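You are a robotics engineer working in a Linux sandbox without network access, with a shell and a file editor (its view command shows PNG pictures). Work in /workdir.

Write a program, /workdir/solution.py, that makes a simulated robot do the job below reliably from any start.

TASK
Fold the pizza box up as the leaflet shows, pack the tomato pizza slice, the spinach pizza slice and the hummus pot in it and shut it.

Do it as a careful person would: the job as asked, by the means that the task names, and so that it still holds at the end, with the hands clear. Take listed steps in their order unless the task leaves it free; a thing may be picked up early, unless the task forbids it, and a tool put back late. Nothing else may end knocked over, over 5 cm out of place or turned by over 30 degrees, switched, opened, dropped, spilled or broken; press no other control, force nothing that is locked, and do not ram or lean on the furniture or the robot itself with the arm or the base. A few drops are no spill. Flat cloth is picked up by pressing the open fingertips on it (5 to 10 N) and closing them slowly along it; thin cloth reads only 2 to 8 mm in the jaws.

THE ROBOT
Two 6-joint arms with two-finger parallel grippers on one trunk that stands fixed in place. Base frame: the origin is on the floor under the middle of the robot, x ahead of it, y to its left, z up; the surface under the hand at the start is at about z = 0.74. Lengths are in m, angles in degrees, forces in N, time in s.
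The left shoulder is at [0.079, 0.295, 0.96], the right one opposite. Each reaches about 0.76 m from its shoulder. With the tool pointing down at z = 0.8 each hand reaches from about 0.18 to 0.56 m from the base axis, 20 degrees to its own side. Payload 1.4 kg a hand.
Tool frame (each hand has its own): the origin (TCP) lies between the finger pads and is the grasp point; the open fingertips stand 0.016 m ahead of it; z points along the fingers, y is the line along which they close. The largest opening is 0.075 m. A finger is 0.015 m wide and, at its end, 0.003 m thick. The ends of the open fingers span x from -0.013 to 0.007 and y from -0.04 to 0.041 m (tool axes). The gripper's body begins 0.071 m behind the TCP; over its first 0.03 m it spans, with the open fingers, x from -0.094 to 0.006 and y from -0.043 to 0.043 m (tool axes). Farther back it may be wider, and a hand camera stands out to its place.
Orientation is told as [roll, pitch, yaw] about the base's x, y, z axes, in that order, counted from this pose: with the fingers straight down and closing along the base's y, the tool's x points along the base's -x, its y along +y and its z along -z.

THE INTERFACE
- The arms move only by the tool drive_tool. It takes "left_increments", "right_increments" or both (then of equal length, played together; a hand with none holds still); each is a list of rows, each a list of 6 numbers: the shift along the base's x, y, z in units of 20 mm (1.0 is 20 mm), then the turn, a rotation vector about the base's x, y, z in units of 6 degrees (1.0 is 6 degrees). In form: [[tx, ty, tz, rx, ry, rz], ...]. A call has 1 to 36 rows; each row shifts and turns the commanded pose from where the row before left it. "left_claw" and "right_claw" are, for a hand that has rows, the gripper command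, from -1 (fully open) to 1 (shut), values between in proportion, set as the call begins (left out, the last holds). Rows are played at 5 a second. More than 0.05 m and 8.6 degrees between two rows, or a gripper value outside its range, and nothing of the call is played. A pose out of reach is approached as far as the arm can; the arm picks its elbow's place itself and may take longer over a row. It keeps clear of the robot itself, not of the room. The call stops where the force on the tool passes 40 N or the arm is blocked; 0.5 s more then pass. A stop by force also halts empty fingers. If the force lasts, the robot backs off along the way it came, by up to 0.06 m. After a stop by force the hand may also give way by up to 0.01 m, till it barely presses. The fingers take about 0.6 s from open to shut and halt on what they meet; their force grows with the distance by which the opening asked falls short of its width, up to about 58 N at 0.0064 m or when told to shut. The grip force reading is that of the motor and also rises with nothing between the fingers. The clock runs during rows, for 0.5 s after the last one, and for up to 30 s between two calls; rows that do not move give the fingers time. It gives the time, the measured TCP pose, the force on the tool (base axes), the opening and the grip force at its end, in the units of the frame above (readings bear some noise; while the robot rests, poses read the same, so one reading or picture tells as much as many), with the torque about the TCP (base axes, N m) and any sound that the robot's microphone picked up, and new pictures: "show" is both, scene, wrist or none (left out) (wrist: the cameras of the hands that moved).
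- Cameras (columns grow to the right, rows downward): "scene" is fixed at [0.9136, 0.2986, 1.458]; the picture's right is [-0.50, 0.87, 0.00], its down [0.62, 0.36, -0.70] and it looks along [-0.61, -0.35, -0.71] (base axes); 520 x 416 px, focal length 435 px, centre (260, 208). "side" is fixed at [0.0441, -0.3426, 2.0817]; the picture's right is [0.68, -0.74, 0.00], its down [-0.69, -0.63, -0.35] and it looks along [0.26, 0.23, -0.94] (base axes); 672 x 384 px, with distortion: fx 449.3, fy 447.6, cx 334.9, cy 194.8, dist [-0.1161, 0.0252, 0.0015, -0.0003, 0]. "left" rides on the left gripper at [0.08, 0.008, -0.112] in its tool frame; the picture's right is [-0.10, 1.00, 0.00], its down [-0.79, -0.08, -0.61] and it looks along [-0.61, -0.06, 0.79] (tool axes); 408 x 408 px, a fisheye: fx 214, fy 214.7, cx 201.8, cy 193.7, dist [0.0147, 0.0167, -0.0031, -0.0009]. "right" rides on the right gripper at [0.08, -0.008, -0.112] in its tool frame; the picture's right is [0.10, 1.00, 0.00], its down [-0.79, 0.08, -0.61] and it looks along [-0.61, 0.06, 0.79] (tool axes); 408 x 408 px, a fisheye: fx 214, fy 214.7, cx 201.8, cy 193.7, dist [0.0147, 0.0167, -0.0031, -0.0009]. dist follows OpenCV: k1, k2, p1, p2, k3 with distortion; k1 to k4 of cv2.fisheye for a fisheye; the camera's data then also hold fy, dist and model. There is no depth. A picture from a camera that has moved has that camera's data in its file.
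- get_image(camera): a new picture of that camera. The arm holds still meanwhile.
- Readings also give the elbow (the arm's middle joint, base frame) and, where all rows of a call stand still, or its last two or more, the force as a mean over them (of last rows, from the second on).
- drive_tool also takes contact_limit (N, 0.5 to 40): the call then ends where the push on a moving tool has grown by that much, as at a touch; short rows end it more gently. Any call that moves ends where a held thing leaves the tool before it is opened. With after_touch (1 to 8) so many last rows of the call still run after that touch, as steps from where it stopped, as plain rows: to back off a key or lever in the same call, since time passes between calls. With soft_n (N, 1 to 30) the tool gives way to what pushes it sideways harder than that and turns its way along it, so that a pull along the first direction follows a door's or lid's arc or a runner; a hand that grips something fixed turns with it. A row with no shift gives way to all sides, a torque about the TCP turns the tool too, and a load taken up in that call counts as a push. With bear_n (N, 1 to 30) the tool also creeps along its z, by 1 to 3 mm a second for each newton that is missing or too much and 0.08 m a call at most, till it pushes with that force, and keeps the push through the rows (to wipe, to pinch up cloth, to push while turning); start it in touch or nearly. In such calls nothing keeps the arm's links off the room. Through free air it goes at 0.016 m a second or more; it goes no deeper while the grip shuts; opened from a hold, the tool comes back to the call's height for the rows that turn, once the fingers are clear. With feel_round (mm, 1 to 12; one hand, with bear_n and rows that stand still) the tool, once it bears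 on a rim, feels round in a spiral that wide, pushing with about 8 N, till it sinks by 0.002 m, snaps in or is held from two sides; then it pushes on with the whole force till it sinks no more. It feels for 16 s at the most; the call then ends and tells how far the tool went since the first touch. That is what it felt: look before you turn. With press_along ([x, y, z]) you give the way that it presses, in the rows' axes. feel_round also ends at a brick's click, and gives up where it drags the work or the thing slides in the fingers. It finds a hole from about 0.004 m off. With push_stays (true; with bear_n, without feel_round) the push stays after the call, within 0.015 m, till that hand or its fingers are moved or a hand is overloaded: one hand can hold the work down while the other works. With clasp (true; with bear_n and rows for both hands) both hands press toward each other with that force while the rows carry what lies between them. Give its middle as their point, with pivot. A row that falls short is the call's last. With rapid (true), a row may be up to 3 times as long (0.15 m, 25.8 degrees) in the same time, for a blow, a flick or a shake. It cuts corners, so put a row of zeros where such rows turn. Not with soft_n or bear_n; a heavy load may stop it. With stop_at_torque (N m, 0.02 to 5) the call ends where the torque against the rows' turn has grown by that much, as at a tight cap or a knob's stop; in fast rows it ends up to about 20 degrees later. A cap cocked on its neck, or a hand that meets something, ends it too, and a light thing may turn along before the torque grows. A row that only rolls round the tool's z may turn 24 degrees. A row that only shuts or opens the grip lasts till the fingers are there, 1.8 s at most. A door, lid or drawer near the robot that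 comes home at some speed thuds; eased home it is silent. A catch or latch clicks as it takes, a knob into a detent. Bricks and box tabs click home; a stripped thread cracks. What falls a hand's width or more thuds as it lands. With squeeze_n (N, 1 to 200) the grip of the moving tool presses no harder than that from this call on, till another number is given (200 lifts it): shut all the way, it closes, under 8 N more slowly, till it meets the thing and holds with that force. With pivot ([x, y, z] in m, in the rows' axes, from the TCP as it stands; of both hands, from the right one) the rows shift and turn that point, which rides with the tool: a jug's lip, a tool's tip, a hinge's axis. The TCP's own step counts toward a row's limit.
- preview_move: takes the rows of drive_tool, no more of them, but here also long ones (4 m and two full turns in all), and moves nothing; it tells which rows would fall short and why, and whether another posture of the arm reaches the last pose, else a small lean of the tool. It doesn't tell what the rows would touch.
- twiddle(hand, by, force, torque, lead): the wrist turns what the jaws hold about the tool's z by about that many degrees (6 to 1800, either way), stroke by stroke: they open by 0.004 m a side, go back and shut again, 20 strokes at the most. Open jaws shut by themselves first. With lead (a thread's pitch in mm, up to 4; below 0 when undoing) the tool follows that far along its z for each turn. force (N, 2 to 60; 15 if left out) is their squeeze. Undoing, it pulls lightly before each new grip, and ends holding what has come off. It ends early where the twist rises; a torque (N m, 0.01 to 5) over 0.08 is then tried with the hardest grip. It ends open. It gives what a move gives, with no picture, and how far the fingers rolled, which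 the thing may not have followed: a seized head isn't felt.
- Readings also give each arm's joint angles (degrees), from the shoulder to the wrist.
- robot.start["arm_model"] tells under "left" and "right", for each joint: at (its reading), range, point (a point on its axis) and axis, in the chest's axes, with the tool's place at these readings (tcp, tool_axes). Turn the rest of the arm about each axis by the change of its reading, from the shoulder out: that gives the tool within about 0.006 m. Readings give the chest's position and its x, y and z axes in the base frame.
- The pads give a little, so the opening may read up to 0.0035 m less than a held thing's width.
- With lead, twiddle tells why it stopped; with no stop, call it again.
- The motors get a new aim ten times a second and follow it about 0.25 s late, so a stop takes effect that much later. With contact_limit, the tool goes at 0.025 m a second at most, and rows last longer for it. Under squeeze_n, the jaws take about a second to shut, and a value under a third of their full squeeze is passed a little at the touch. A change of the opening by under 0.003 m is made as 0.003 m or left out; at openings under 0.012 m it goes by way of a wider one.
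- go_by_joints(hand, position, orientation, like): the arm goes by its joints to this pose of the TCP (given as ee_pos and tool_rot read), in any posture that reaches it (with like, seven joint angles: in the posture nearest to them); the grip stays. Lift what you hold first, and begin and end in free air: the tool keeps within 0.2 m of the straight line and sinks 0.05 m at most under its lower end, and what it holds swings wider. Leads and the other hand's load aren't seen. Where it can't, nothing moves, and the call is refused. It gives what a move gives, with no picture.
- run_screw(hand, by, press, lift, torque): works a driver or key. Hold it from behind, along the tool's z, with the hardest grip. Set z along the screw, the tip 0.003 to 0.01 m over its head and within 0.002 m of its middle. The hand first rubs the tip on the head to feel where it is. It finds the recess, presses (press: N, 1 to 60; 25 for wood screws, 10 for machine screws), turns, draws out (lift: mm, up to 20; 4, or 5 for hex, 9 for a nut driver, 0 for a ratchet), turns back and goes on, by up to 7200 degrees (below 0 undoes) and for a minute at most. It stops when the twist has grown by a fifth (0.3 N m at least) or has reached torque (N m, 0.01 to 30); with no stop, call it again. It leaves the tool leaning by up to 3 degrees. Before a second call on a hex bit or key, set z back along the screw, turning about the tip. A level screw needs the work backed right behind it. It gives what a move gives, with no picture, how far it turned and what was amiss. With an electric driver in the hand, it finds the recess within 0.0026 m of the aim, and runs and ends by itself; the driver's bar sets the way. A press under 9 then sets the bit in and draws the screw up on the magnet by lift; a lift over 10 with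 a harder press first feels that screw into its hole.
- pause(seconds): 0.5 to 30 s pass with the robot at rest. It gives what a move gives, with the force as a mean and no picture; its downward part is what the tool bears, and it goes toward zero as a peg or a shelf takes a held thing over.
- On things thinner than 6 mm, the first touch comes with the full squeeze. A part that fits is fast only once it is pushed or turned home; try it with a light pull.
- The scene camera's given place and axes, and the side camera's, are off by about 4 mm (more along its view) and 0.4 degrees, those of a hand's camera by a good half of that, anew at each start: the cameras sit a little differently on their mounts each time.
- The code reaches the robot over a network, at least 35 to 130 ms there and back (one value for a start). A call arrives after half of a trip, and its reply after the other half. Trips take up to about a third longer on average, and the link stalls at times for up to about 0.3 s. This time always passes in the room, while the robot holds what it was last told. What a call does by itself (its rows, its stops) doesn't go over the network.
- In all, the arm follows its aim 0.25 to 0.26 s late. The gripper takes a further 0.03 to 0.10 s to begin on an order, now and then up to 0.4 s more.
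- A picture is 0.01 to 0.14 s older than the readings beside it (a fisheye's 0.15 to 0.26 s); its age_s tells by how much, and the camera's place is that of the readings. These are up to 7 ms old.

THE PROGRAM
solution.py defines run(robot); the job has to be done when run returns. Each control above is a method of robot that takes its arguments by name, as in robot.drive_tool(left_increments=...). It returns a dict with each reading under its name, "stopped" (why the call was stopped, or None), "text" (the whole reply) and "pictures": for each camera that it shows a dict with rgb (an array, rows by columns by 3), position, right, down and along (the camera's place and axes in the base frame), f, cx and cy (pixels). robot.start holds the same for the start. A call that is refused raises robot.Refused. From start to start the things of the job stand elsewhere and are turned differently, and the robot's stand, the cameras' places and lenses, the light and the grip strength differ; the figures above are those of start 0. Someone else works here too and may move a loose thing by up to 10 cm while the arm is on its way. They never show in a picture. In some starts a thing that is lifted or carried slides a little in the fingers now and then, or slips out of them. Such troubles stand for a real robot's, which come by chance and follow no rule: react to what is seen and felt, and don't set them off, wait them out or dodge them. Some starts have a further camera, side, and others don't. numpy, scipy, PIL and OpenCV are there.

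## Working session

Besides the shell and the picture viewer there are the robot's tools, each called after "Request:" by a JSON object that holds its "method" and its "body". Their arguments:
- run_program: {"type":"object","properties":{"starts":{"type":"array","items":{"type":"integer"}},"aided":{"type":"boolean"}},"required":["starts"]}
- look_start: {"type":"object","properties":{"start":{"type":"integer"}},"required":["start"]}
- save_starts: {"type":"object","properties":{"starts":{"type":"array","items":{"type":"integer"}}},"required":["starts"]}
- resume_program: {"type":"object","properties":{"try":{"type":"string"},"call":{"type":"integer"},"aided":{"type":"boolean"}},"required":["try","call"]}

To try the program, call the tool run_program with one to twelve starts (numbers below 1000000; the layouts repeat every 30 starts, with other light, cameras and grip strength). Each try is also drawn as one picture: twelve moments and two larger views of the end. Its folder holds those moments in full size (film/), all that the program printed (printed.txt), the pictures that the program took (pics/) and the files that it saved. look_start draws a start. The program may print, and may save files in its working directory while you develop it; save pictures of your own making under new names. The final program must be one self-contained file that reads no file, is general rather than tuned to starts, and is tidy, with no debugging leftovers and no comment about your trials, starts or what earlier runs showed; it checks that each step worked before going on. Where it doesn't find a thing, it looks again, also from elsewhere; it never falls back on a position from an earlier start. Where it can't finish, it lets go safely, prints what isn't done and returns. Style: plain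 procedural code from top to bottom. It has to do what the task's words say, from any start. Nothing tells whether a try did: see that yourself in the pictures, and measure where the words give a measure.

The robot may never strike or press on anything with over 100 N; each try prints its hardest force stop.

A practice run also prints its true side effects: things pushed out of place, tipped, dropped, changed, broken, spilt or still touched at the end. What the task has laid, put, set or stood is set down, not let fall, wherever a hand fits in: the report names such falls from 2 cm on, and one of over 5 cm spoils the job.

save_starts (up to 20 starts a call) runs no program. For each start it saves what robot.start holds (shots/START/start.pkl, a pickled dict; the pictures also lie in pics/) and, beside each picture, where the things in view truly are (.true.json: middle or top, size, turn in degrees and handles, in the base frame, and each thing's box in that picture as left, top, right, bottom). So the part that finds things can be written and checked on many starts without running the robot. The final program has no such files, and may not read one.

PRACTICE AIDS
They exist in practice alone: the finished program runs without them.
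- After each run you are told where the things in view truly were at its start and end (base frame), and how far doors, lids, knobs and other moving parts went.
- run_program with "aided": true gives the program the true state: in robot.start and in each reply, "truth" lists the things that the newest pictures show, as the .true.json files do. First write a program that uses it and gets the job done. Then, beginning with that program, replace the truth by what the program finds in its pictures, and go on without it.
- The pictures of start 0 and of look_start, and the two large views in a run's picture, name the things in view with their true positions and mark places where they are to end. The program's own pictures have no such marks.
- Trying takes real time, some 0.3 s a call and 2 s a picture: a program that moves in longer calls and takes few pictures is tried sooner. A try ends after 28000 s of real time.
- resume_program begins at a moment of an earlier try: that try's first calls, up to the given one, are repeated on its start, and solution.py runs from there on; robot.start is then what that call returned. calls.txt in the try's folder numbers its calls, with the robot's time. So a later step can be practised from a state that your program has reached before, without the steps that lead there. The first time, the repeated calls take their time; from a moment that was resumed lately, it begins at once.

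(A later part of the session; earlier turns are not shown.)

```bash
cd /workdir && cat src/g_pack.py src/h_shut.py src/i_main.py
```

```text
from f_fold import *


# ---------------------------------------------------------------- packing the food

PAD = (0, 0, 7)                                        # mm: the point between the pads that takes the middle of a piece
PLACES = {TOMATO: (-27, -37), SPINACH: (-27, 29), POT: (53, -4)}
BAYS = {TOMATO: ((-88, -77), (32, -6)), SPINACH: ((-88, -20), (32, 69)), POT: ((-88, -77), (88, 69))}


def width(name):
    return FOOD_SIZE[name][0] * 1000


def foot(name, T, spin=0.0):
    """The frame under the middle of a piece; x runs along a slice."""
    return T @ pose([0, 0, -FOOD_SIZE[name][2]], turn([0, 0, 90 + spin]))


def foot_like(name, frame):
    """The frame under a piece as it was last seen, turned as nearly like this one as its shape allows."""
    spin = heading(frame) - heading(foot(name, world["food"][name]))
    return foot(name, world["food"][name], spin if name == POT else 180 * np.round(spin / 180))


def holding(frame, tilt, z=0.0):
    return spot((0, 0, 10 + z), facing(tilt=tilt), PAD, frame)


def leeway(hand, T, jaws, things):
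    """How much room a pose leaves: mm from other things and the trunk, and degrees in the joints, also a little higher."""
    points = apply(T, hand_points(jaws))
    room = min(clearance(things, points) - 4, 1000 * (points[points[:, 2] < 0.88, 0].min(initial=1) - TRUNK))
    for height in (0, 60):
        room = room if room < 0 else min(room, joint_room(hand, raised(T, height)) - 3)
    return room


def choose_grip(name, T, things):
    """The best way to take a piece that lies so, and to set it into the box: its leeway, frame and tilt."""
    place = world["box"] @ pose(mm(*PLACES[name], 2.6))
    tilts = [tilt for tilt in ((23, 27, 31) if name == POT else range(0, 36, 7)) if joint_room("left", holding(place, tilt, 60)) > 3]
    grips = [(leeway("left", holding(foot(name, T, spin), tilt), width(name) + 18, things), foot(name, T, spin), tilt)
             for spin in range(0, 360, 15 if name == POT else 180) for tilt in tilts]
    return max(grips, key=lambda grip: grip[0] if grip[0] < 0 else 20 + min(grip[0], 14) - abs(grip[2] - 10) / 5, default=(-90, T, 0))


def seek(name):
    """Look for a piece of food from one place after another."""
    world["food"].pop(name, None)
    for x, y, tilt, yaw in LOOKOUTS:
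        approach("left", over_table(x, y, 0.98, tilt, yaw), jaws=WIDEST, squeeze_n=200)
        views = [take_view(camera) for camera in ("left", *world["cameras"])]
        if find_food(name, views):
            carve(views[0])
            return
    raise NotDone(f"the {name} was not found")


def see_food(name, hand, reach=0.13):
    """Find a piece anew from where the hand is. Gives whether it still lies where it was thought to."""
    before, view = world["food"][name], take_view(hand)
    if not any(find_food(name, [view], before, r) for r in sorted({reach, 0.13})):
        seek(name)
        return False
    carve(view)
    now = world["food"][name]
    return np.linalg.norm((now - before)[:2, 3]) < 0.02 and (name == POT or abs(now[:3, 0] @ before[:3, 0]) > cosd(15))


def touch_down(hand, T, press):
    """Lower the tool from close above till it bears lightly. Gives by how many mm it stays above the pose."""
    move(hand, T, step=0.005, push=(0, 0, 0))
    follow(hand, [raised(T, -1)] * 4, (0, 0, -press))
    return (true_pose(hand) - T)[2, 3] * 1000


def way_in(name, things):
    """The shortest clear way over the table to where a piece can be picked up."""
    T = world["food"][name]
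    least = min(8, clearance(things, food_rim(name, T)) - 1)
    home = np.degrees(np.arctan2(*(mm(380, 130) - T[:2, 3])[::-1]))
    for length in (0.02, 0.04, 0.06, 0.09, 0.12, 0.16, 0.2):
        for bearing in (0, 25, -25, 50, -50, 80, -80, 120, -120, 180):
            goal = pose([*length * ray(home + bearing), 0]) @ T
            if (clearance(things, np.vstack([food_rim(name, P) for P in between(T, goal, 0.01)])) >= least
                    and goal[0, 3] > world["near edge"] + 0.05 and choose_grip(name, goal, things)[0] > 5):
                return (goal - T)[:3, 3]
    return np.r_[0.04 * ray(home), 0]


def draw_in(name):
    """Slide a piece, under the lightly pressing fingertips, toward where it can be picked up."""
    def at(z):
        T = world["food"][name]
        return spot(along * np.sign(T[:3, 1] @ axis) * T[:3, 1] + (0, 0, z), axes, (7, 0, 16), pose(T[:3, 3]))

    things, axis, touches = obstacles(name), world["food"][name][:3, 1], []
    way = way_in(name, things)
    for hand in HANDS:
        bearing = np.degrees(np.arctan2(*(world["food"][name][:2, 3] - world[hand]["points"][0, :2])[::-1]))
        for along in (0, 12, -12) if name == POT else (0, 18, -18, 36, -36):
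            for tilt in range(10, 51, 8):
                axes = turn([0, 0, bearing]) @ facing(tilt=tilt)
                room = min(10, leeway(hand, at(0), 0, things))
                touches.append((room - 30 * (room < 0) - abs(along) / 12 - tilt / 20 - 3 * (hand == "right"), hand, along, axes))
    _, hand, along, axes = max(touches, key=lambda touch: touch[0])
    park(OTHER[hand])
    approach(hand, at(60), 105 if hand == "left" else 200, jaws=0, squeeze_n=200)
    if see_food(name, hand):
        move(hand, at(14))
        settle(hand, at(14), 2)
        touch_down(hand, at(0), 3)
        T, follows = true_pose(hand), 0.94 if name == POT else 0.66
        way = unit(way) * min(np.linalg.norm(way) / follows, 0.09 if name == POT else 0.055)
        follow(hand, between(T, pose(way) @ T, 0.003), 1.5 * unit(way) @ world["box"][:3, :3] - [0, 0, 3], fade=1)
        world["food"][name] = pose((true_pose(hand) - T)[:3, 3] * [follows, follows, 0]) @ world["food"][name]
        let_up(hand, 80)
        see_food(name, hand)
    park("right")


def pick(name, frame, tilt):
    """Take a piece by its sides. Gives its pose in the frame under the fingers, or None."""
    approach("left", holding(frame, tilt, 60), jaws=width(name) + 18, squeeze_n=200)
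    for z, reach in ((32, 0.13), (27, 0.024)):
        if not see_food(name, "left", reach):
            return None
        frame = foot_like(name, frame)
        move("left", holding(frame, tilt, z), step=0.01)
        settle("left", holding(frame, tilt, z), 1.5)
    for astray in (0.0035 if name == POT else 0.008, 0.007 if name == POT else 0.014):
        high = touch_down("left", holding(frame, tilt), 1.5)
        if high > 11:
            break
        correct("left", raised(true_pose("left"), -high), true_joints("left"))
        if not see_food(name, "left", 0.024):
            return None
        frame = foot_like(name, frame)
        off = (frame[:3, 3] - apply(true_pose("left"), mm(*PAD))) @ frame[:3, :3]
        peek("left", f"high {high:.1f} off {off[:2] * 1000}")
        if abs(off[0]) < astray and abs(off[1]) < astray + 0.003:
            for _ in range(3):
                if opening("left") > width(name) + 1:
                    stay("left", 6, jaws=0, squeeze_n=5 if name == POT else 3.5)
            peek("left", "shut")
            if holds(name):
                return pose([off[0], 0, 0]) @ inverse(frame) @ world["food"][name]
            break
        move("left", raised(true_pose("left"), 9), holding(frame, tilt, 9), step=0.006)
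        settle("left", holding(frame, tilt, 9))
    stay("left", 3, jaws=width(name) + 18, squeeze_n=200)
    move("left", lifted(true_pose("left"), 60))
    return None


def holds(name):
    return -12 < opening("left") - width(name) < 3


def place_for(name):
    """Where in the box a piece goes: its usual place, or a little farther from what is packed already."""
    outline = apply(inverse(foot(name, pose())), food_rim(name, pose()))[:, :2] * 1000
    outline = np.vstack([outline, [(x, side * (width(name) / 2 + 8)) for x in (-8, 8) for side in (-1, 1)]])
    shifts = np.stack(np.meshgrid(*[np.arange(-6.0, 7)] * 2), -1).reshape(-1, 2)
    points = (shifts + PLACES[name])[:, None] + outline
    others = np.vstack([[1, 1, 0]] + [food_rim(other, T) for other, T in world["packed"].items()])[:, :2] * 1000
    room = np.min([cKDTree(others).query(points)[0], 86 - np.abs(points[..., 0]), 73 - np.abs(points[..., 1] + 3)], 0).min(1)
    return shifts[np.argmax(np.minimum(room, 6) - 0.15 * np.linalg.norm(shifts, axis=1))] + PLACES[name]


def set_down(name, T):
    """Lower the held piece till it lies, and let go. Does not let go of a piece that has come to rest too high."""
    for z in (22, 7):
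        move("left", raised(T, z), step=0.008)
        settle("left", raised(T, z), 1.2)
    high = touch_down("left", T, 1.5)
    peek("left", f"set {high:.1f}")
    if high < 10:
        stay("left", 4, jaws=width(name) + 7, squeeze_n=200)
    move("left", raised(true_pose("left"), 65 - high), step=0.012)
    return high < 10


def carry(name, goal):
    """Take the held piece to a pose, no higher than the things on the way require."""
    things, load = obstacles(name), np.vstack([hand_points(60), RING * 0.055 + mm(*TIP), RING * 0.03 + mm(*TIP)])
    for height in (66, 100, 130):
        ends = lifted(true_pose("left"), height), lifted(goal, height)
        if clearance(things, np.vstack([apply(T, load) for T in between(*ends, 0.015, 10)])) > 9:
            break
    move("left", *ends, goal, step=0.015)


def put(name, tilt, seat):
    """Bring the held piece over its place, see how it sits in the hand, and lay it in the box. Gives whether it got there."""
    def under(shift=0):
        return world["box"] @ pose(mm(u + shift, v, 2.6) - [seat[0, 3], 0, 0])

    u, v = place_for(name)
    carry(name, holding(under(), tilt, 62))
    if not holds(name):
        return False
    views = look("left")
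    frame = true_pose("left") @ inverse(holding(pose(), tilt))
    T, score = search_food(views[:1], name, frame @ seat, 0.024, 0)
    print("in hand", (inverse(frame) @ T)[:2, 3] * 1000, round(score, 2), "was", round(seat[0, 3] * 1000, 1), "to", u, v)
    if score > 0.45:
        seat[0, 3] = (inverse(frame) @ T)[0, 3]
    for shift in (0, 3, -3):
        if holds(name) and set_down(name, holding(under(shift), tilt)):
            world["food"][name] = under(shift) @ seat
            return True
    return False


def fetch(name):
    """Bring a piece within reach, pick it up and lay it in the box; put it back if that fails with the piece in hand."""
    for _ in range(8):
        rating, frame, tilt = choose_grip(name, world["food"][name], obstacles(name))
        print("grip", round(rating, 1), frame[:2, 3] * 1000, round(heading(frame)), tilt)
        seat = pick(name, frame, tilt) if rating > 0 else draw_in(name)
        if seat is not None:
            back = true_pose("left")
            try:
                return put(name, tilt, seat)
            finally:
                if holds(name):
                    carry(name, raised(back, 40))
                    set_down(name, back)
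    return False


def review():
    """See how the pieces lie in the box."""
    approach("left", spot((-10, 0, 110), facing(tilt=12)), jaws=WIDEST, squeeze_n=200)
    views = look("left")
    for name in PLACES:
        T = world["box"] @ world["packed"].pop(name) if name in world["packed"] else world["food"].get(name)
        if T is not None and in_box(T):
            world["food"].pop(name, None)
            if any(find_food(name, views, T, reach) for reach in (0.024, 0.1)) and in_box(world["food"][name]):
                world["packed"][name] = inverse(world["box"]) @ world["food"].pop(name)
                print(name[0], world["packed"][name][:2, 3] * 1000, round(heading(world["packed"][name])))


def lies_well(name):
    """Whether a piece is in the box, and leaves room for the pieces to come and for the lid's wings and flap."""
    if name not in world["packed"]:
        return False
    low, high = BAYS[POT if len(world["packed"]) == len(PLACES) else name]
    rim = food_rim(name, world["packed"][name])[:, :2] * 1000
    return (rim > low).all() and (rim < high).all()


def pack(name):
    if not lies_well(name):
        place_box("pack")
        park("right")
        if name in world["packed"]:
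            world["food"][name] = world["box"] @ world["packed"].pop(name)
        if name not in world["food"]:
            seek(name)
        if not fetch(name):
            seek(name)
        review()
    return lies_well(name)
from g_pack import *


# ---------------------------------------------------------------- shutting the lid

def lid_point(back, lid, out):
    """Where (v, z) a point of the lid's outer face is, so many mm from its crease."""
    return np.array([-81.5, 1.3]) + 49.3 * ray(180 - back) + out * ray(180 - back - lid) + 1.3 * ray(270 - back - lid)


def flap_point(lid, flap, out):
    """The same for the flap's outer face, with the back wall up."""
    return np.array([-81.5, 50.6]) + 153.4 * ray(90 - lid) + out * ray(90 - lid - flap) + 1.3 * ray(180 - lid - flap)


def on_lid(v, z, lean, jaws=WIDEST):
    """The right hand with its forward fingertip at a place over the box's middle."""
    return spot((0, v, z), facing(0, lean), (0, jaws / 2 + 2, 16))


def before_box(v, z, lean):
    return spot((0, v, z), facing(0, -lean, 8), (0, -2, 16))


def lower_lid():
    """With the left hand against the front wall, push the back wall up from behind and the lid over."""
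    back, lid = world["angles"]["back"], world["angles"]["lid"]
    approach("left", before_box(115, 60, 33), jaws=0, squeeze_n=200)
    look("left")
    move("left", before_box(92, 38, 33), before_box(84, 38, 33), step=0.006)
    way = [(-246, 87, 26, 0, 0, 0), (-214, 131, 33, 0, 0.3, 0.3), (-166, 164, 38, 0, 0.4, 0.2), (-122, 181, 40, 0, 0.5, 0.1)]
    if back + lid > 62:
        way = [(*lid_point(back, lid, 110) - (25, 0), 42, 0, 0, 0)]
    way += [(*lid_point(70, lid + 5, 70), 42, 0, 0.8, -0.5), (*lid_point(72, lid + 5, 70), 45, WIDEST, 1, 0)]
    way += [(*lid_point(90, angle, 70), lean, WIDEST, *2.3 * ray(-angle - 14))
            for angle, lean in ((14, 46), (30, 46), (45, 44), (56, 42)) if angle > min(lid + 8, 50)]
    way += [(*lid_point(90, angle, 71), 100 - angle, WIDEST, 0.8, -2) for angle in (59, 64)]
    approach("right", on_lid(way[0][0] - 26, 205, 15, 0), 225, jaws=0, squeeze_n=200)
    look("right")
    move("right", on_lid(way[0][0] - 19, way[0][1] + 40, way[0][2] - 6, 0), on_lid(*way[0][:4]))
    for name, angle in (("back", 60), ("lid", 40)):
        expect(name, angle, 30)
    for rows in stretches(way, 6):
        brace("left", (0, -0.3 - 0.5 * rows[-1, 4], 0))
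        follow("right", [on_lid(*row[:4]) for row in rows], np.c_[np.zeros(6), rows[:, 4:]], (0, rows[-1, 3] / 2, 16), jaws=rows[-1, 3])
        peek("right", f"{rows[-1].round()}", (0, rows[-1, 3] / 2 + 2, 16))
    stay("left", 3)
    move("left", before_box(110, 40, 33), before_box(135, 80, 35), before_box(125, 112, 35), step=0.01)
    track(back=90, lid=65)
    look("left", shift=0.008)


def tuck():
    """Bend the flap in and lead it behind the front wall with the left hand, while the right one holds against that."""
    def lid():
        return world["angles"]["back"] + world["angles"]["lid"] - 90

    def on_top(angle):
        return about(apply(held, mm(0, -WIDEST / 2, 16)), world["box"][:3, 0] * (first - angle)) @ held

    def work(way):
        """Rows of the lid's and the flap's angle and the right hand's downward push."""
        for rows in stretches(way, 3):
            pushes = [135 / lever * ramp(flap, rest - 3, rest + 55) * ray(-a - flap) for a, flap, _ in rows]
            places = [before_box(*flap_point(a, flap, lever), 35) for a, flap, _ in rows]
            extra[0] = np.clip(steer("left", places, np.c_[np.zeros(3), pushes], (0, -2, 16), extra[0] * [1, 1, 0.6], 0.35), -2, 2)
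            against = (0, -pushes[-1][0] - extra[0, 1] - 0.5, -rows[-1, 2])
            extra[1] = np.clip(steer("right", [on_top(a) for a in rows[:, 0]], [against] * 3, finger, extra[1] * [1, 0.7, 0.7], 0.35), -2, 2)
            peek("left", f"{rows[-1].round()} want {flap_point(*rows[-1, :2], lever)}", (0, -2, 16))
            peek("right", "   ", finger)

    finger, lever, extra = (0, WIDEST / 2 + 2, 16), 32, np.zeros((2, 3))
    held, first, rest = true_pose("right"), lid(), min(world["angles"]["flap"], 80)
    move("left", before_box(*flap_point(first, rest - 12, lever), 35), step=0.008)
    settle("left", before_box(*flap_point(first, rest - 10, lever), 35))
    work([(first, flap, 1.2) for flap in np.linspace(rest - 10, 108, 8)])
    track(back=88, lid=first + 4, flap=101)
    look("left", shift=0.004)
    lever = np.clip(np.linalg.norm(where("left", (0, -2, 16))[1:] - flap_point(lid(), 0, 0)), 22, 38)
    print("lever", lever, world["angles"]["back"], world["angles"]["lid"], world["angles"]["flap"])
    last = 90 - np.degrees(np.arcsin((lever + 1) / 153.4))
    work([(lid(), world["angles"]["flap"], 2)] + [(a, 107, 3.5) for a in np.linspace(lid(), last, 5)] + [(last, 105, 5), (last, 95, 5)])
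    for share in (0.5, 0):
        lean_on("left", share * world["left"]["push"])
        lean_on("right", wrench(true_pose("right"), finger, (0, share * 3, -5)))
        peek("left", "ease", (0, -2, 16))
    move("left", before_box(105, 80, 35), before_box(125, 112, 35), step=0.01)
    peek("right", "left off", finger)
    for angle, press in ((85, 5), (90, 6)):
        follow("right", [on_top(angle)] * 4, (0, 0.5, -press), finger)
        peek("right", f"press {press}", finger)
    stay("right", 4)
    move("right", pose(mm(0, -8, 4) @ world["box"][:3, :3].T) @ true_pose("right"), lifted(true_pose("right"), 150), step=0.01)
    for name in ("back", "lid", "flap"):
        expect(name, 90, 15)


def is_shut():
    return world["angles"]["back"] > 80 and world["angles"]["back"] + world["angles"]["lid"] > 176


def shut_lid():
    if not is_shut():
        place_box("shut")
        lower_lid()
        tuck()
        park("right")
        move("left", spot((-40, 110, 150), facing(0, -15, 10)), jaws=WIDEST)
        look("left", "right", shift=0.01)
    return is_shut()
from h_shut import *


# ---------------------------------------------------------------- the job

def clear_hands():
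    """Let go of the box, and take both hands up and away."""
    for hand in HANDS:
        stay(hand, 4, jaws=opening(hand) + 12 if opening(hand) > 1 else None, squeeze_n=200)
    for hand in sorted(HANDS, key=lambda hand: -true_pose(hand)[2, 3]):
        if where(hand)[2] < 200:
            move(hand, true_pose(hand) @ pose([0, 0, -0.04]))
        park(hand)


def look_all_round():
    """See how the box stands, from one place after another."""
    for x, y in ((0.3, 0.12), (0.36, 0.04), (0.26, 0.2)):
        move("left", over_table(x, y, 0.98, 15), jaws=WIDEST, step=0.03)
        try:
            look("left", "right", *world["cameras"], shift=0.15)
            return
        except Halted:
            pass
    raise NotDone("the box was lost from sight")


def until_done(step, failure, tries=4):
    """A step does what is still missing of it, and tells whether it is then seen to be done."""
    for _ in range(tries):
        try:
            if step():
                return
        except Halted:
            clear_hands()
            look_all_round()
    raise NotDone(failure)


def run(robot):
    start_arms(robot)
    try:
        survey()
        until_done(raise_near_side, "the near side wall is not up")
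        until_done(raise_far_side, "the far side wall is not up")
        until_done(fold_ears, "the ears are not folded in")
        until_done(fold_front, "the front wall is not rolled over and latched")
        until_done(raise_lid_parts, "the lid's wings and flap are not up")
        until_done(stand_back, "the back wall is not up")
        for name in 2 * list(PLACES):
            until_done(lambda: pack(name), f"the {name} is not packed", 6)
        until_done(shut_lid, "the lid is not shut")
    except (NotDone, Halted, robot.Refused) as trouble:
        print("Not done:", trouble)
    clear_hands()
```

```bash
cd /workdir && cat src/dev.py; cat tmp/all.txt; cat tmp/s.sh tmp/o.sh
```

```text
# ================================================================ development only
import pickle, builtins, time, traceback, functools, copy, sys
np.set_printoptions(suppress=True, linewidth=200, precision=1)
TRUE = {'pizza box right side': 'near side', 'pizza box left side': 'far side', 'pizza box right front ear': 'near front ear',
        'pizza box left front ear': 'far front ear', 'pizza box right back ear': 'near back ear', 'pizza box left back ear': 'far back ear',
        'pizza box front wall': 'front', 'pizza box wall top': 'top', 'pizza box inner wall': 'inner', 'pizza box back wall': 'back',
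        'pizza box lid': 'lid', 'pizza box lid flap': 'flap', 'pizza box right lid wing': 'near wing', 'pizza box left lid wing': 'far wing'}
DEV = {'angles': {}, 'things': {}, 'log': [], 'base': 0, 'shown': {}, 'out': None, 'peek': 0, 'depth': 0}


def print(*a, **k):
    builtins.print(' ' * DEV['depth'] + ' '.join(str(x) for x in a).replace('np.float64', ''), file=DEV['out'] or sys.stdout, flush=True)


def abbr(k):
    return ''.join(w[0] for w in k.split()) if ' ' in k else k


def take_truth(reply):
    for t in reply.get('truth', []):
        if t['name'] in TRUE:
            DEV['angles'][TRUE[t['name']]] = t['now']
        else:
            DEV['things'][t['name']] = t


def true_box():
    b = DEV['things'].get('pizza box')
    return None if b is None else pose([*b['centre'][:2], 0.74], turn([0, 0, b['yaw'] - 180]))


class Spy:
    def __init__(self, robot):
        self.robot, self.start, self.Refused = robot, robot.start, robot.Refused

    def __getattr__(self, name):
        def call(**k):
            before = world.get('reply')
            reply = getattr(self.robot, name)(**k)
            take_truth(reply)
            if name == 'drive_tool':
                for h in HANDS:
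                    if h + '_increments' in k:
                        rows = np.array(k[h + '_increments'])
                        gap = pose_error(world[h]['command'], read_pose(before, h))
                        q = np.array(before[h + '_joint angles'])[JOINTS]
                        rec = dict(call=ncall(), hand=h, gap=gap[:3] * 1000, turn=np.degrees(gap[3:]), lead=solve(h, world[h]['command'], q)[0] - q, rows=rows,
                                   went=pose_error(read_pose(reply, h), read_pose(before, h)), stopped=reply.get('stopped'), force=reply[h + '_force'], push=world[h]['push'].copy(),
                                   line=[f'{f.name}:{f.lineno}' for f in traceback.extract_stack()[-7:-1] if f.name not in ('g', 'play', 'follow')], dt=reply['t'] - before['t'])
                        DEV.setdefault('drive', []).append(rec)
                        if reply.get('stopped'):
                            print('gap', rec['gap'], 'turn', rec['turn'], 'lead', rec['lead'], 'steps', (np.linalg.norm(rows[:, :3], axis=1) * 20).round(0), rec['line'][-2:])
            if reply.get('stopped'):
                print('STOPPED', reply['stopped'][:90])
            for l in reply.get('text', '').split('\n'):
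                if 'reach' in l or 'itself' in l or 'clear' in l or l.startswith('heard'):
                    print('NOTE', l[:170])
            return reply
        return call


def ncall():
    return DEV['base'] + DEV['robot']._n - 1


def changes():
    out = {}
    for k, v in DEV['angles'].items():
        if abs(v - DEV['shown'].get(k, 0)) > 1.9:
            DEV['shown'][k] = v
            out[abbr(k)] = round(v)
    return str(out).replace("'", '') if out else ''


def slim(view):
    return {k: copy.copy(v) for k, v in view.items() if k not in ('light', 'free', 'shade', 'brown')}


def fat(v):
    return dict(v, **make_view(v['picture'], v['pose'], v['centre'], v['covariance']))


def box_error():
    B = true_box()
    if B is None:
        return ''
    E = inverse(B) @ world['box']
    t = DEV['things']['pizza box']
    return f"box {t['centre'][:2]} {(t['yaw']) % 360 - 180:.0f} err {(E[:2, 3] * 1000).round(0)} {heading(E):.1f}" + (f" tilt {t['tilt']}" if t['tilt'] > 1 else '')


_look = look


def look(*cameras, **k):
    before = {h: true_pose(h) for h in HANDS}
    prior = dict(box=world['box'], angles=dict(world['angles']), doubts=dict(world['doubts']), play=dict(world['play']), cameras=dict(world['cameras']))
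    DEV['given'] = []
    views = _look(*cameras, **k)
    off = {abbr(n): f"{world['angles'][n]:.0f}/{v:.0f}" for n, v in DEV['angles'].items() if abs(world['angles'][n] - v) > 4 and n not in ('top', 'inner')}
    bend = DEV['angles'].get('top', 0) + DEV['angles'].get('inner', 0)
    if DEV['angles'] and abs(bend - front_bend()) > 4:
        off['bend'] = f"{front_bend():.0f}/{bend:.0f}"
    corr = ' '.join(str((pose_error(true_pose(h), before[h])[:3] * 1000).round(0)) for h in cameras if h in HANDS)
    seen = changes() if DEV['angles'] else str({abbr(n): round(v) for n, v in world['angles'].items() if abs(v - prior['angles'][n]) > 2 or n in prior['doubts']}).replace("'", '')
    print(f"look#{len(DEV['log'])} {','.join(cameras)} {world['share']:.2f} corr {corr} {box_error()} {seen}", 'OFF ' + str(off).replace("'", '') if off else '')
    DEV['log'].append(dict(views=[slim(v) for v in views], given=DEV['given'], prior=prior, box=world['box'], angles=dict(world['angles']), true_box=true_box(),
                           true_angles=dict(DEV['angles']), things=copy.deepcopy(DEV['things']), call=ncall(), kw=k))
    return views


_choose = choose_station


def choose_station(stage):
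    B = _choose(stage)
    if B is not world['box']:
        print(f"station {stage} {B[0, 3]:.3f} {B[1, 3]:.3f} {heading(B):.0f} cost {station_cost(stage, B, obstacles(), np.inf):.0f}, here {station_cost(stage, world['box'], obstacles(), np.inf):.0f}")
    return B


_take_view = take_view


def take_view(camera, *a, **k):
    view = _take_view(camera, *a, **k)
    DEV.setdefault('given', []).append(slim(view))
    return view


_find_food = find_food


def find_food(name, views, near=None, reach=0.34):
    keep = []
    global search_food
    plain = search_food
    def spy(*a):
        keep.append(plain(*a)); return keep[-1]
    search_food = spy
    try:
        ok = _find_food(name, views) if near is None else _find_food(name, views, near, reach)
    finally:
        search_food = plain
    T, score = keep[-1]
    t = DEV['things'].get(name)
    err = '' if t is None else f"err {((T[:2, 3] - t['centre'][:2]) * 1000).round(0)}" + ('' if name == POT else f" {(heading(T) - t['yaw'] + 180) % 360 - 180:.0f}")
    if not ok or score < 0.65 or near is None or t and name != POT and abs((heading(T) - t['yaw'] + 180) % 360 - 180) > 90:
        print(f"food#{len(DEV.setdefault('food', []))} {name[:6]} {score:.2f} {'' if ok else 'MISSED'} {err}")
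    DEV.setdefault('food', []).append(dict(name=name, views=[slim(v) for v in views], near=near, T=T, score=score, true=copy.deepcopy(t), box=world['box']))
    return ok


def food_truth():
    B = true_box()
    out = []
    for n in FOOD_SIZE:
        t = DEV['things'].get(n)
        if t:
            p = apply(inverse(B), t['centre']) * 1000
            out.append(f"{n[0]} {p.round(0)} {(t['yaw'] - heading(B)) % 180:.0f}" + (f" tilt {t['tilt']}" if t['tilt'] else ''))
    return ' | '.join(out)


def peek(hand, tag='', at=TIP):
    if DEV['peek']:
        world['robot'].get_image(camera='scene' if DEV['peek'] > 1 else hand)
    r = world['reply']
    B = true_box()
    if B is not None and np.linalg.norm(B[:2, 3] - DEV.get('was', B)[:2, 3]) > 0.0025 or B is not None and 'was' not in DEV:
        tag = f"(box {(B[:2, 3] * 1000).round(0)} {heading(B):.0f}) " + tag
        DEV['was'] = B
    print(f"{tag} {hand[0]} at {where(hand, at).round(1)} F {(world[hand]['push'][:3] @ world['box'][:3, :3]).round(1)} w {opening(hand):.1f}/{r[hand + '_grasp_force']:.0f} {changes()}")


def save(name):
    state = {k: v for k, v in world.items() if k != 'robot'}
    pickle.dump(dict(world=state, call=ncall(), angles=DEV['angles'], things=DEV['things']), open(name + '.pkl', 'wb'))
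    print('saved', name, 'at call', ncall(), 't', world['reply']['t'])


def load(path):
    import glob
    robot = world['robot']
    found = [pickle.load(open(p, 'rb')) for p in glob.glob('/workdir/runs/' + path + '.pkl')]
    s = min(found, key=lambda s: sum(np.abs(np.array(s['world']['reply'][h + '_ee_pos']) - robot.start[h + '_ee_pos']).sum() for h in HANDS))
    world.update(s['world'])
    for h in HANDS:
        world[h].setdefault('adrift', False)
    world.setdefault('packed', {})
    world.update(robot=robot, reply=robot.start)
    DEV.update(base=s['call'], angles=s['angles'], things=s['things'], shown=dict(s['angles']))


def traced(f, keep):
    @functools.wraps(f)
    def g(*a, **k):
        args = ' '.join(str(x) for x in a if isinstance(x, (str, int)))
        print('>', f.__name__, args)
        DEV['depth'] += 1
        try:
            result = f(*a, **k)
        except Exception as e:
            print('!', type(e).__name__, e)
            raise
        finally:
            DEV['depth'] -= 1
        if keep:
            n = DEV['count'] = DEV.get('count', 0) + 1
            save(f'{n:02d}_' + (f.__name__ + '_' + args).strip('_').replace(' ', '_'))
        return result
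    return g


for _n in 'survey raise_near_side raise_far_side fold_ears fold_front raise_lid_parts stand_back pack shut_lid'.split():
    if _n in globals():
        globals()[_n] = traced(globals()[_n], True)
for _n in 'clear_hands carry_box slide_blank first_lift press_down sweep twist_ear scoop prebend roll seat raise_back fetch lower_lid tuck pick put draw_in'.split():
    if _n in globals():
        globals()[_n] = traced(globals()[_n], False)


def dev_run(robot):
    DEV.update(out=open('out.txt', 'w'), robot=robot)
    t0 = time.time()
    take_truth(robot.start)
    start_arms(Spy(robot))
    try:
        script()
    except BaseException:
        print(traceback.format_exc()[-1500:])
    finally:
        print(f'end: call {ncall()} t {world["reply"]["t"]} real {time.time() - t0:.0f} s cpu {time.process_time():.0f} s')
        pickle.dump(DEV['log'], open('log.pkl', 'wb'))
        pickle.dump(DEV.get('food', []), open('food.pkl', 'wb'))
        pickle.dump(DEV.get('drive', []), open('drive.pkl', 'wb'))
try:
    survey()
    for step in (raise_near_side, raise_far_side, fold_ears, fold_front, raise_lid_parts, stand_back):
        until_done(step, step.__name__, 3)
    for name in 2 * list(PLACES):
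        if not lies_well(name):
            until_done(lambda: pack(name), name, 4)
    print(food_truth())
    until_done(shut_lid, "lid", 3)
    print("ALL DONE", food_truth())
except NotDone as e:
    print("NOT DONE", e)
clear_hands()
#!/bin/bash
# s.sh RUN : one line per start
for d in $(ls -d /workdir/runs/$1_start* | sort -t t -k4 -n); do
  echo "$(basename $d): $(grep -E '^> |^ *! |DONE|Error|STOPPED' $d/out.txt | grep -v '^ *> clear' | sed -E -e 's/^> (raise_|fold_|stand_)?//' -e 's/ pizza slice//' -e 's/ +/ /g' -e 's/STOPPED stopped in row [0-9]+/STOP/' | cut -c1-75 | uniq | tr '\n' ';') $(tail -1 $d/out.txt | cut -c5-)"
done
#!/bin/bash
# o.sh RUN_START [from] [to] [width]
d=$(ls -d /workdir/runs/*$1 | tail -1); sed -n "${2:-1},${3:-400}p" $d/out.txt | sed -E -e 's/ +/ /g' -e 's/\[ /[/g' -e 's/ \]/]/g' -e 's/\. / /g' -e 's/\.\]/]/g' -e 's/ box \[[^]]*\] -?[0-9]+//' | cut -c1-${4:-170}
```

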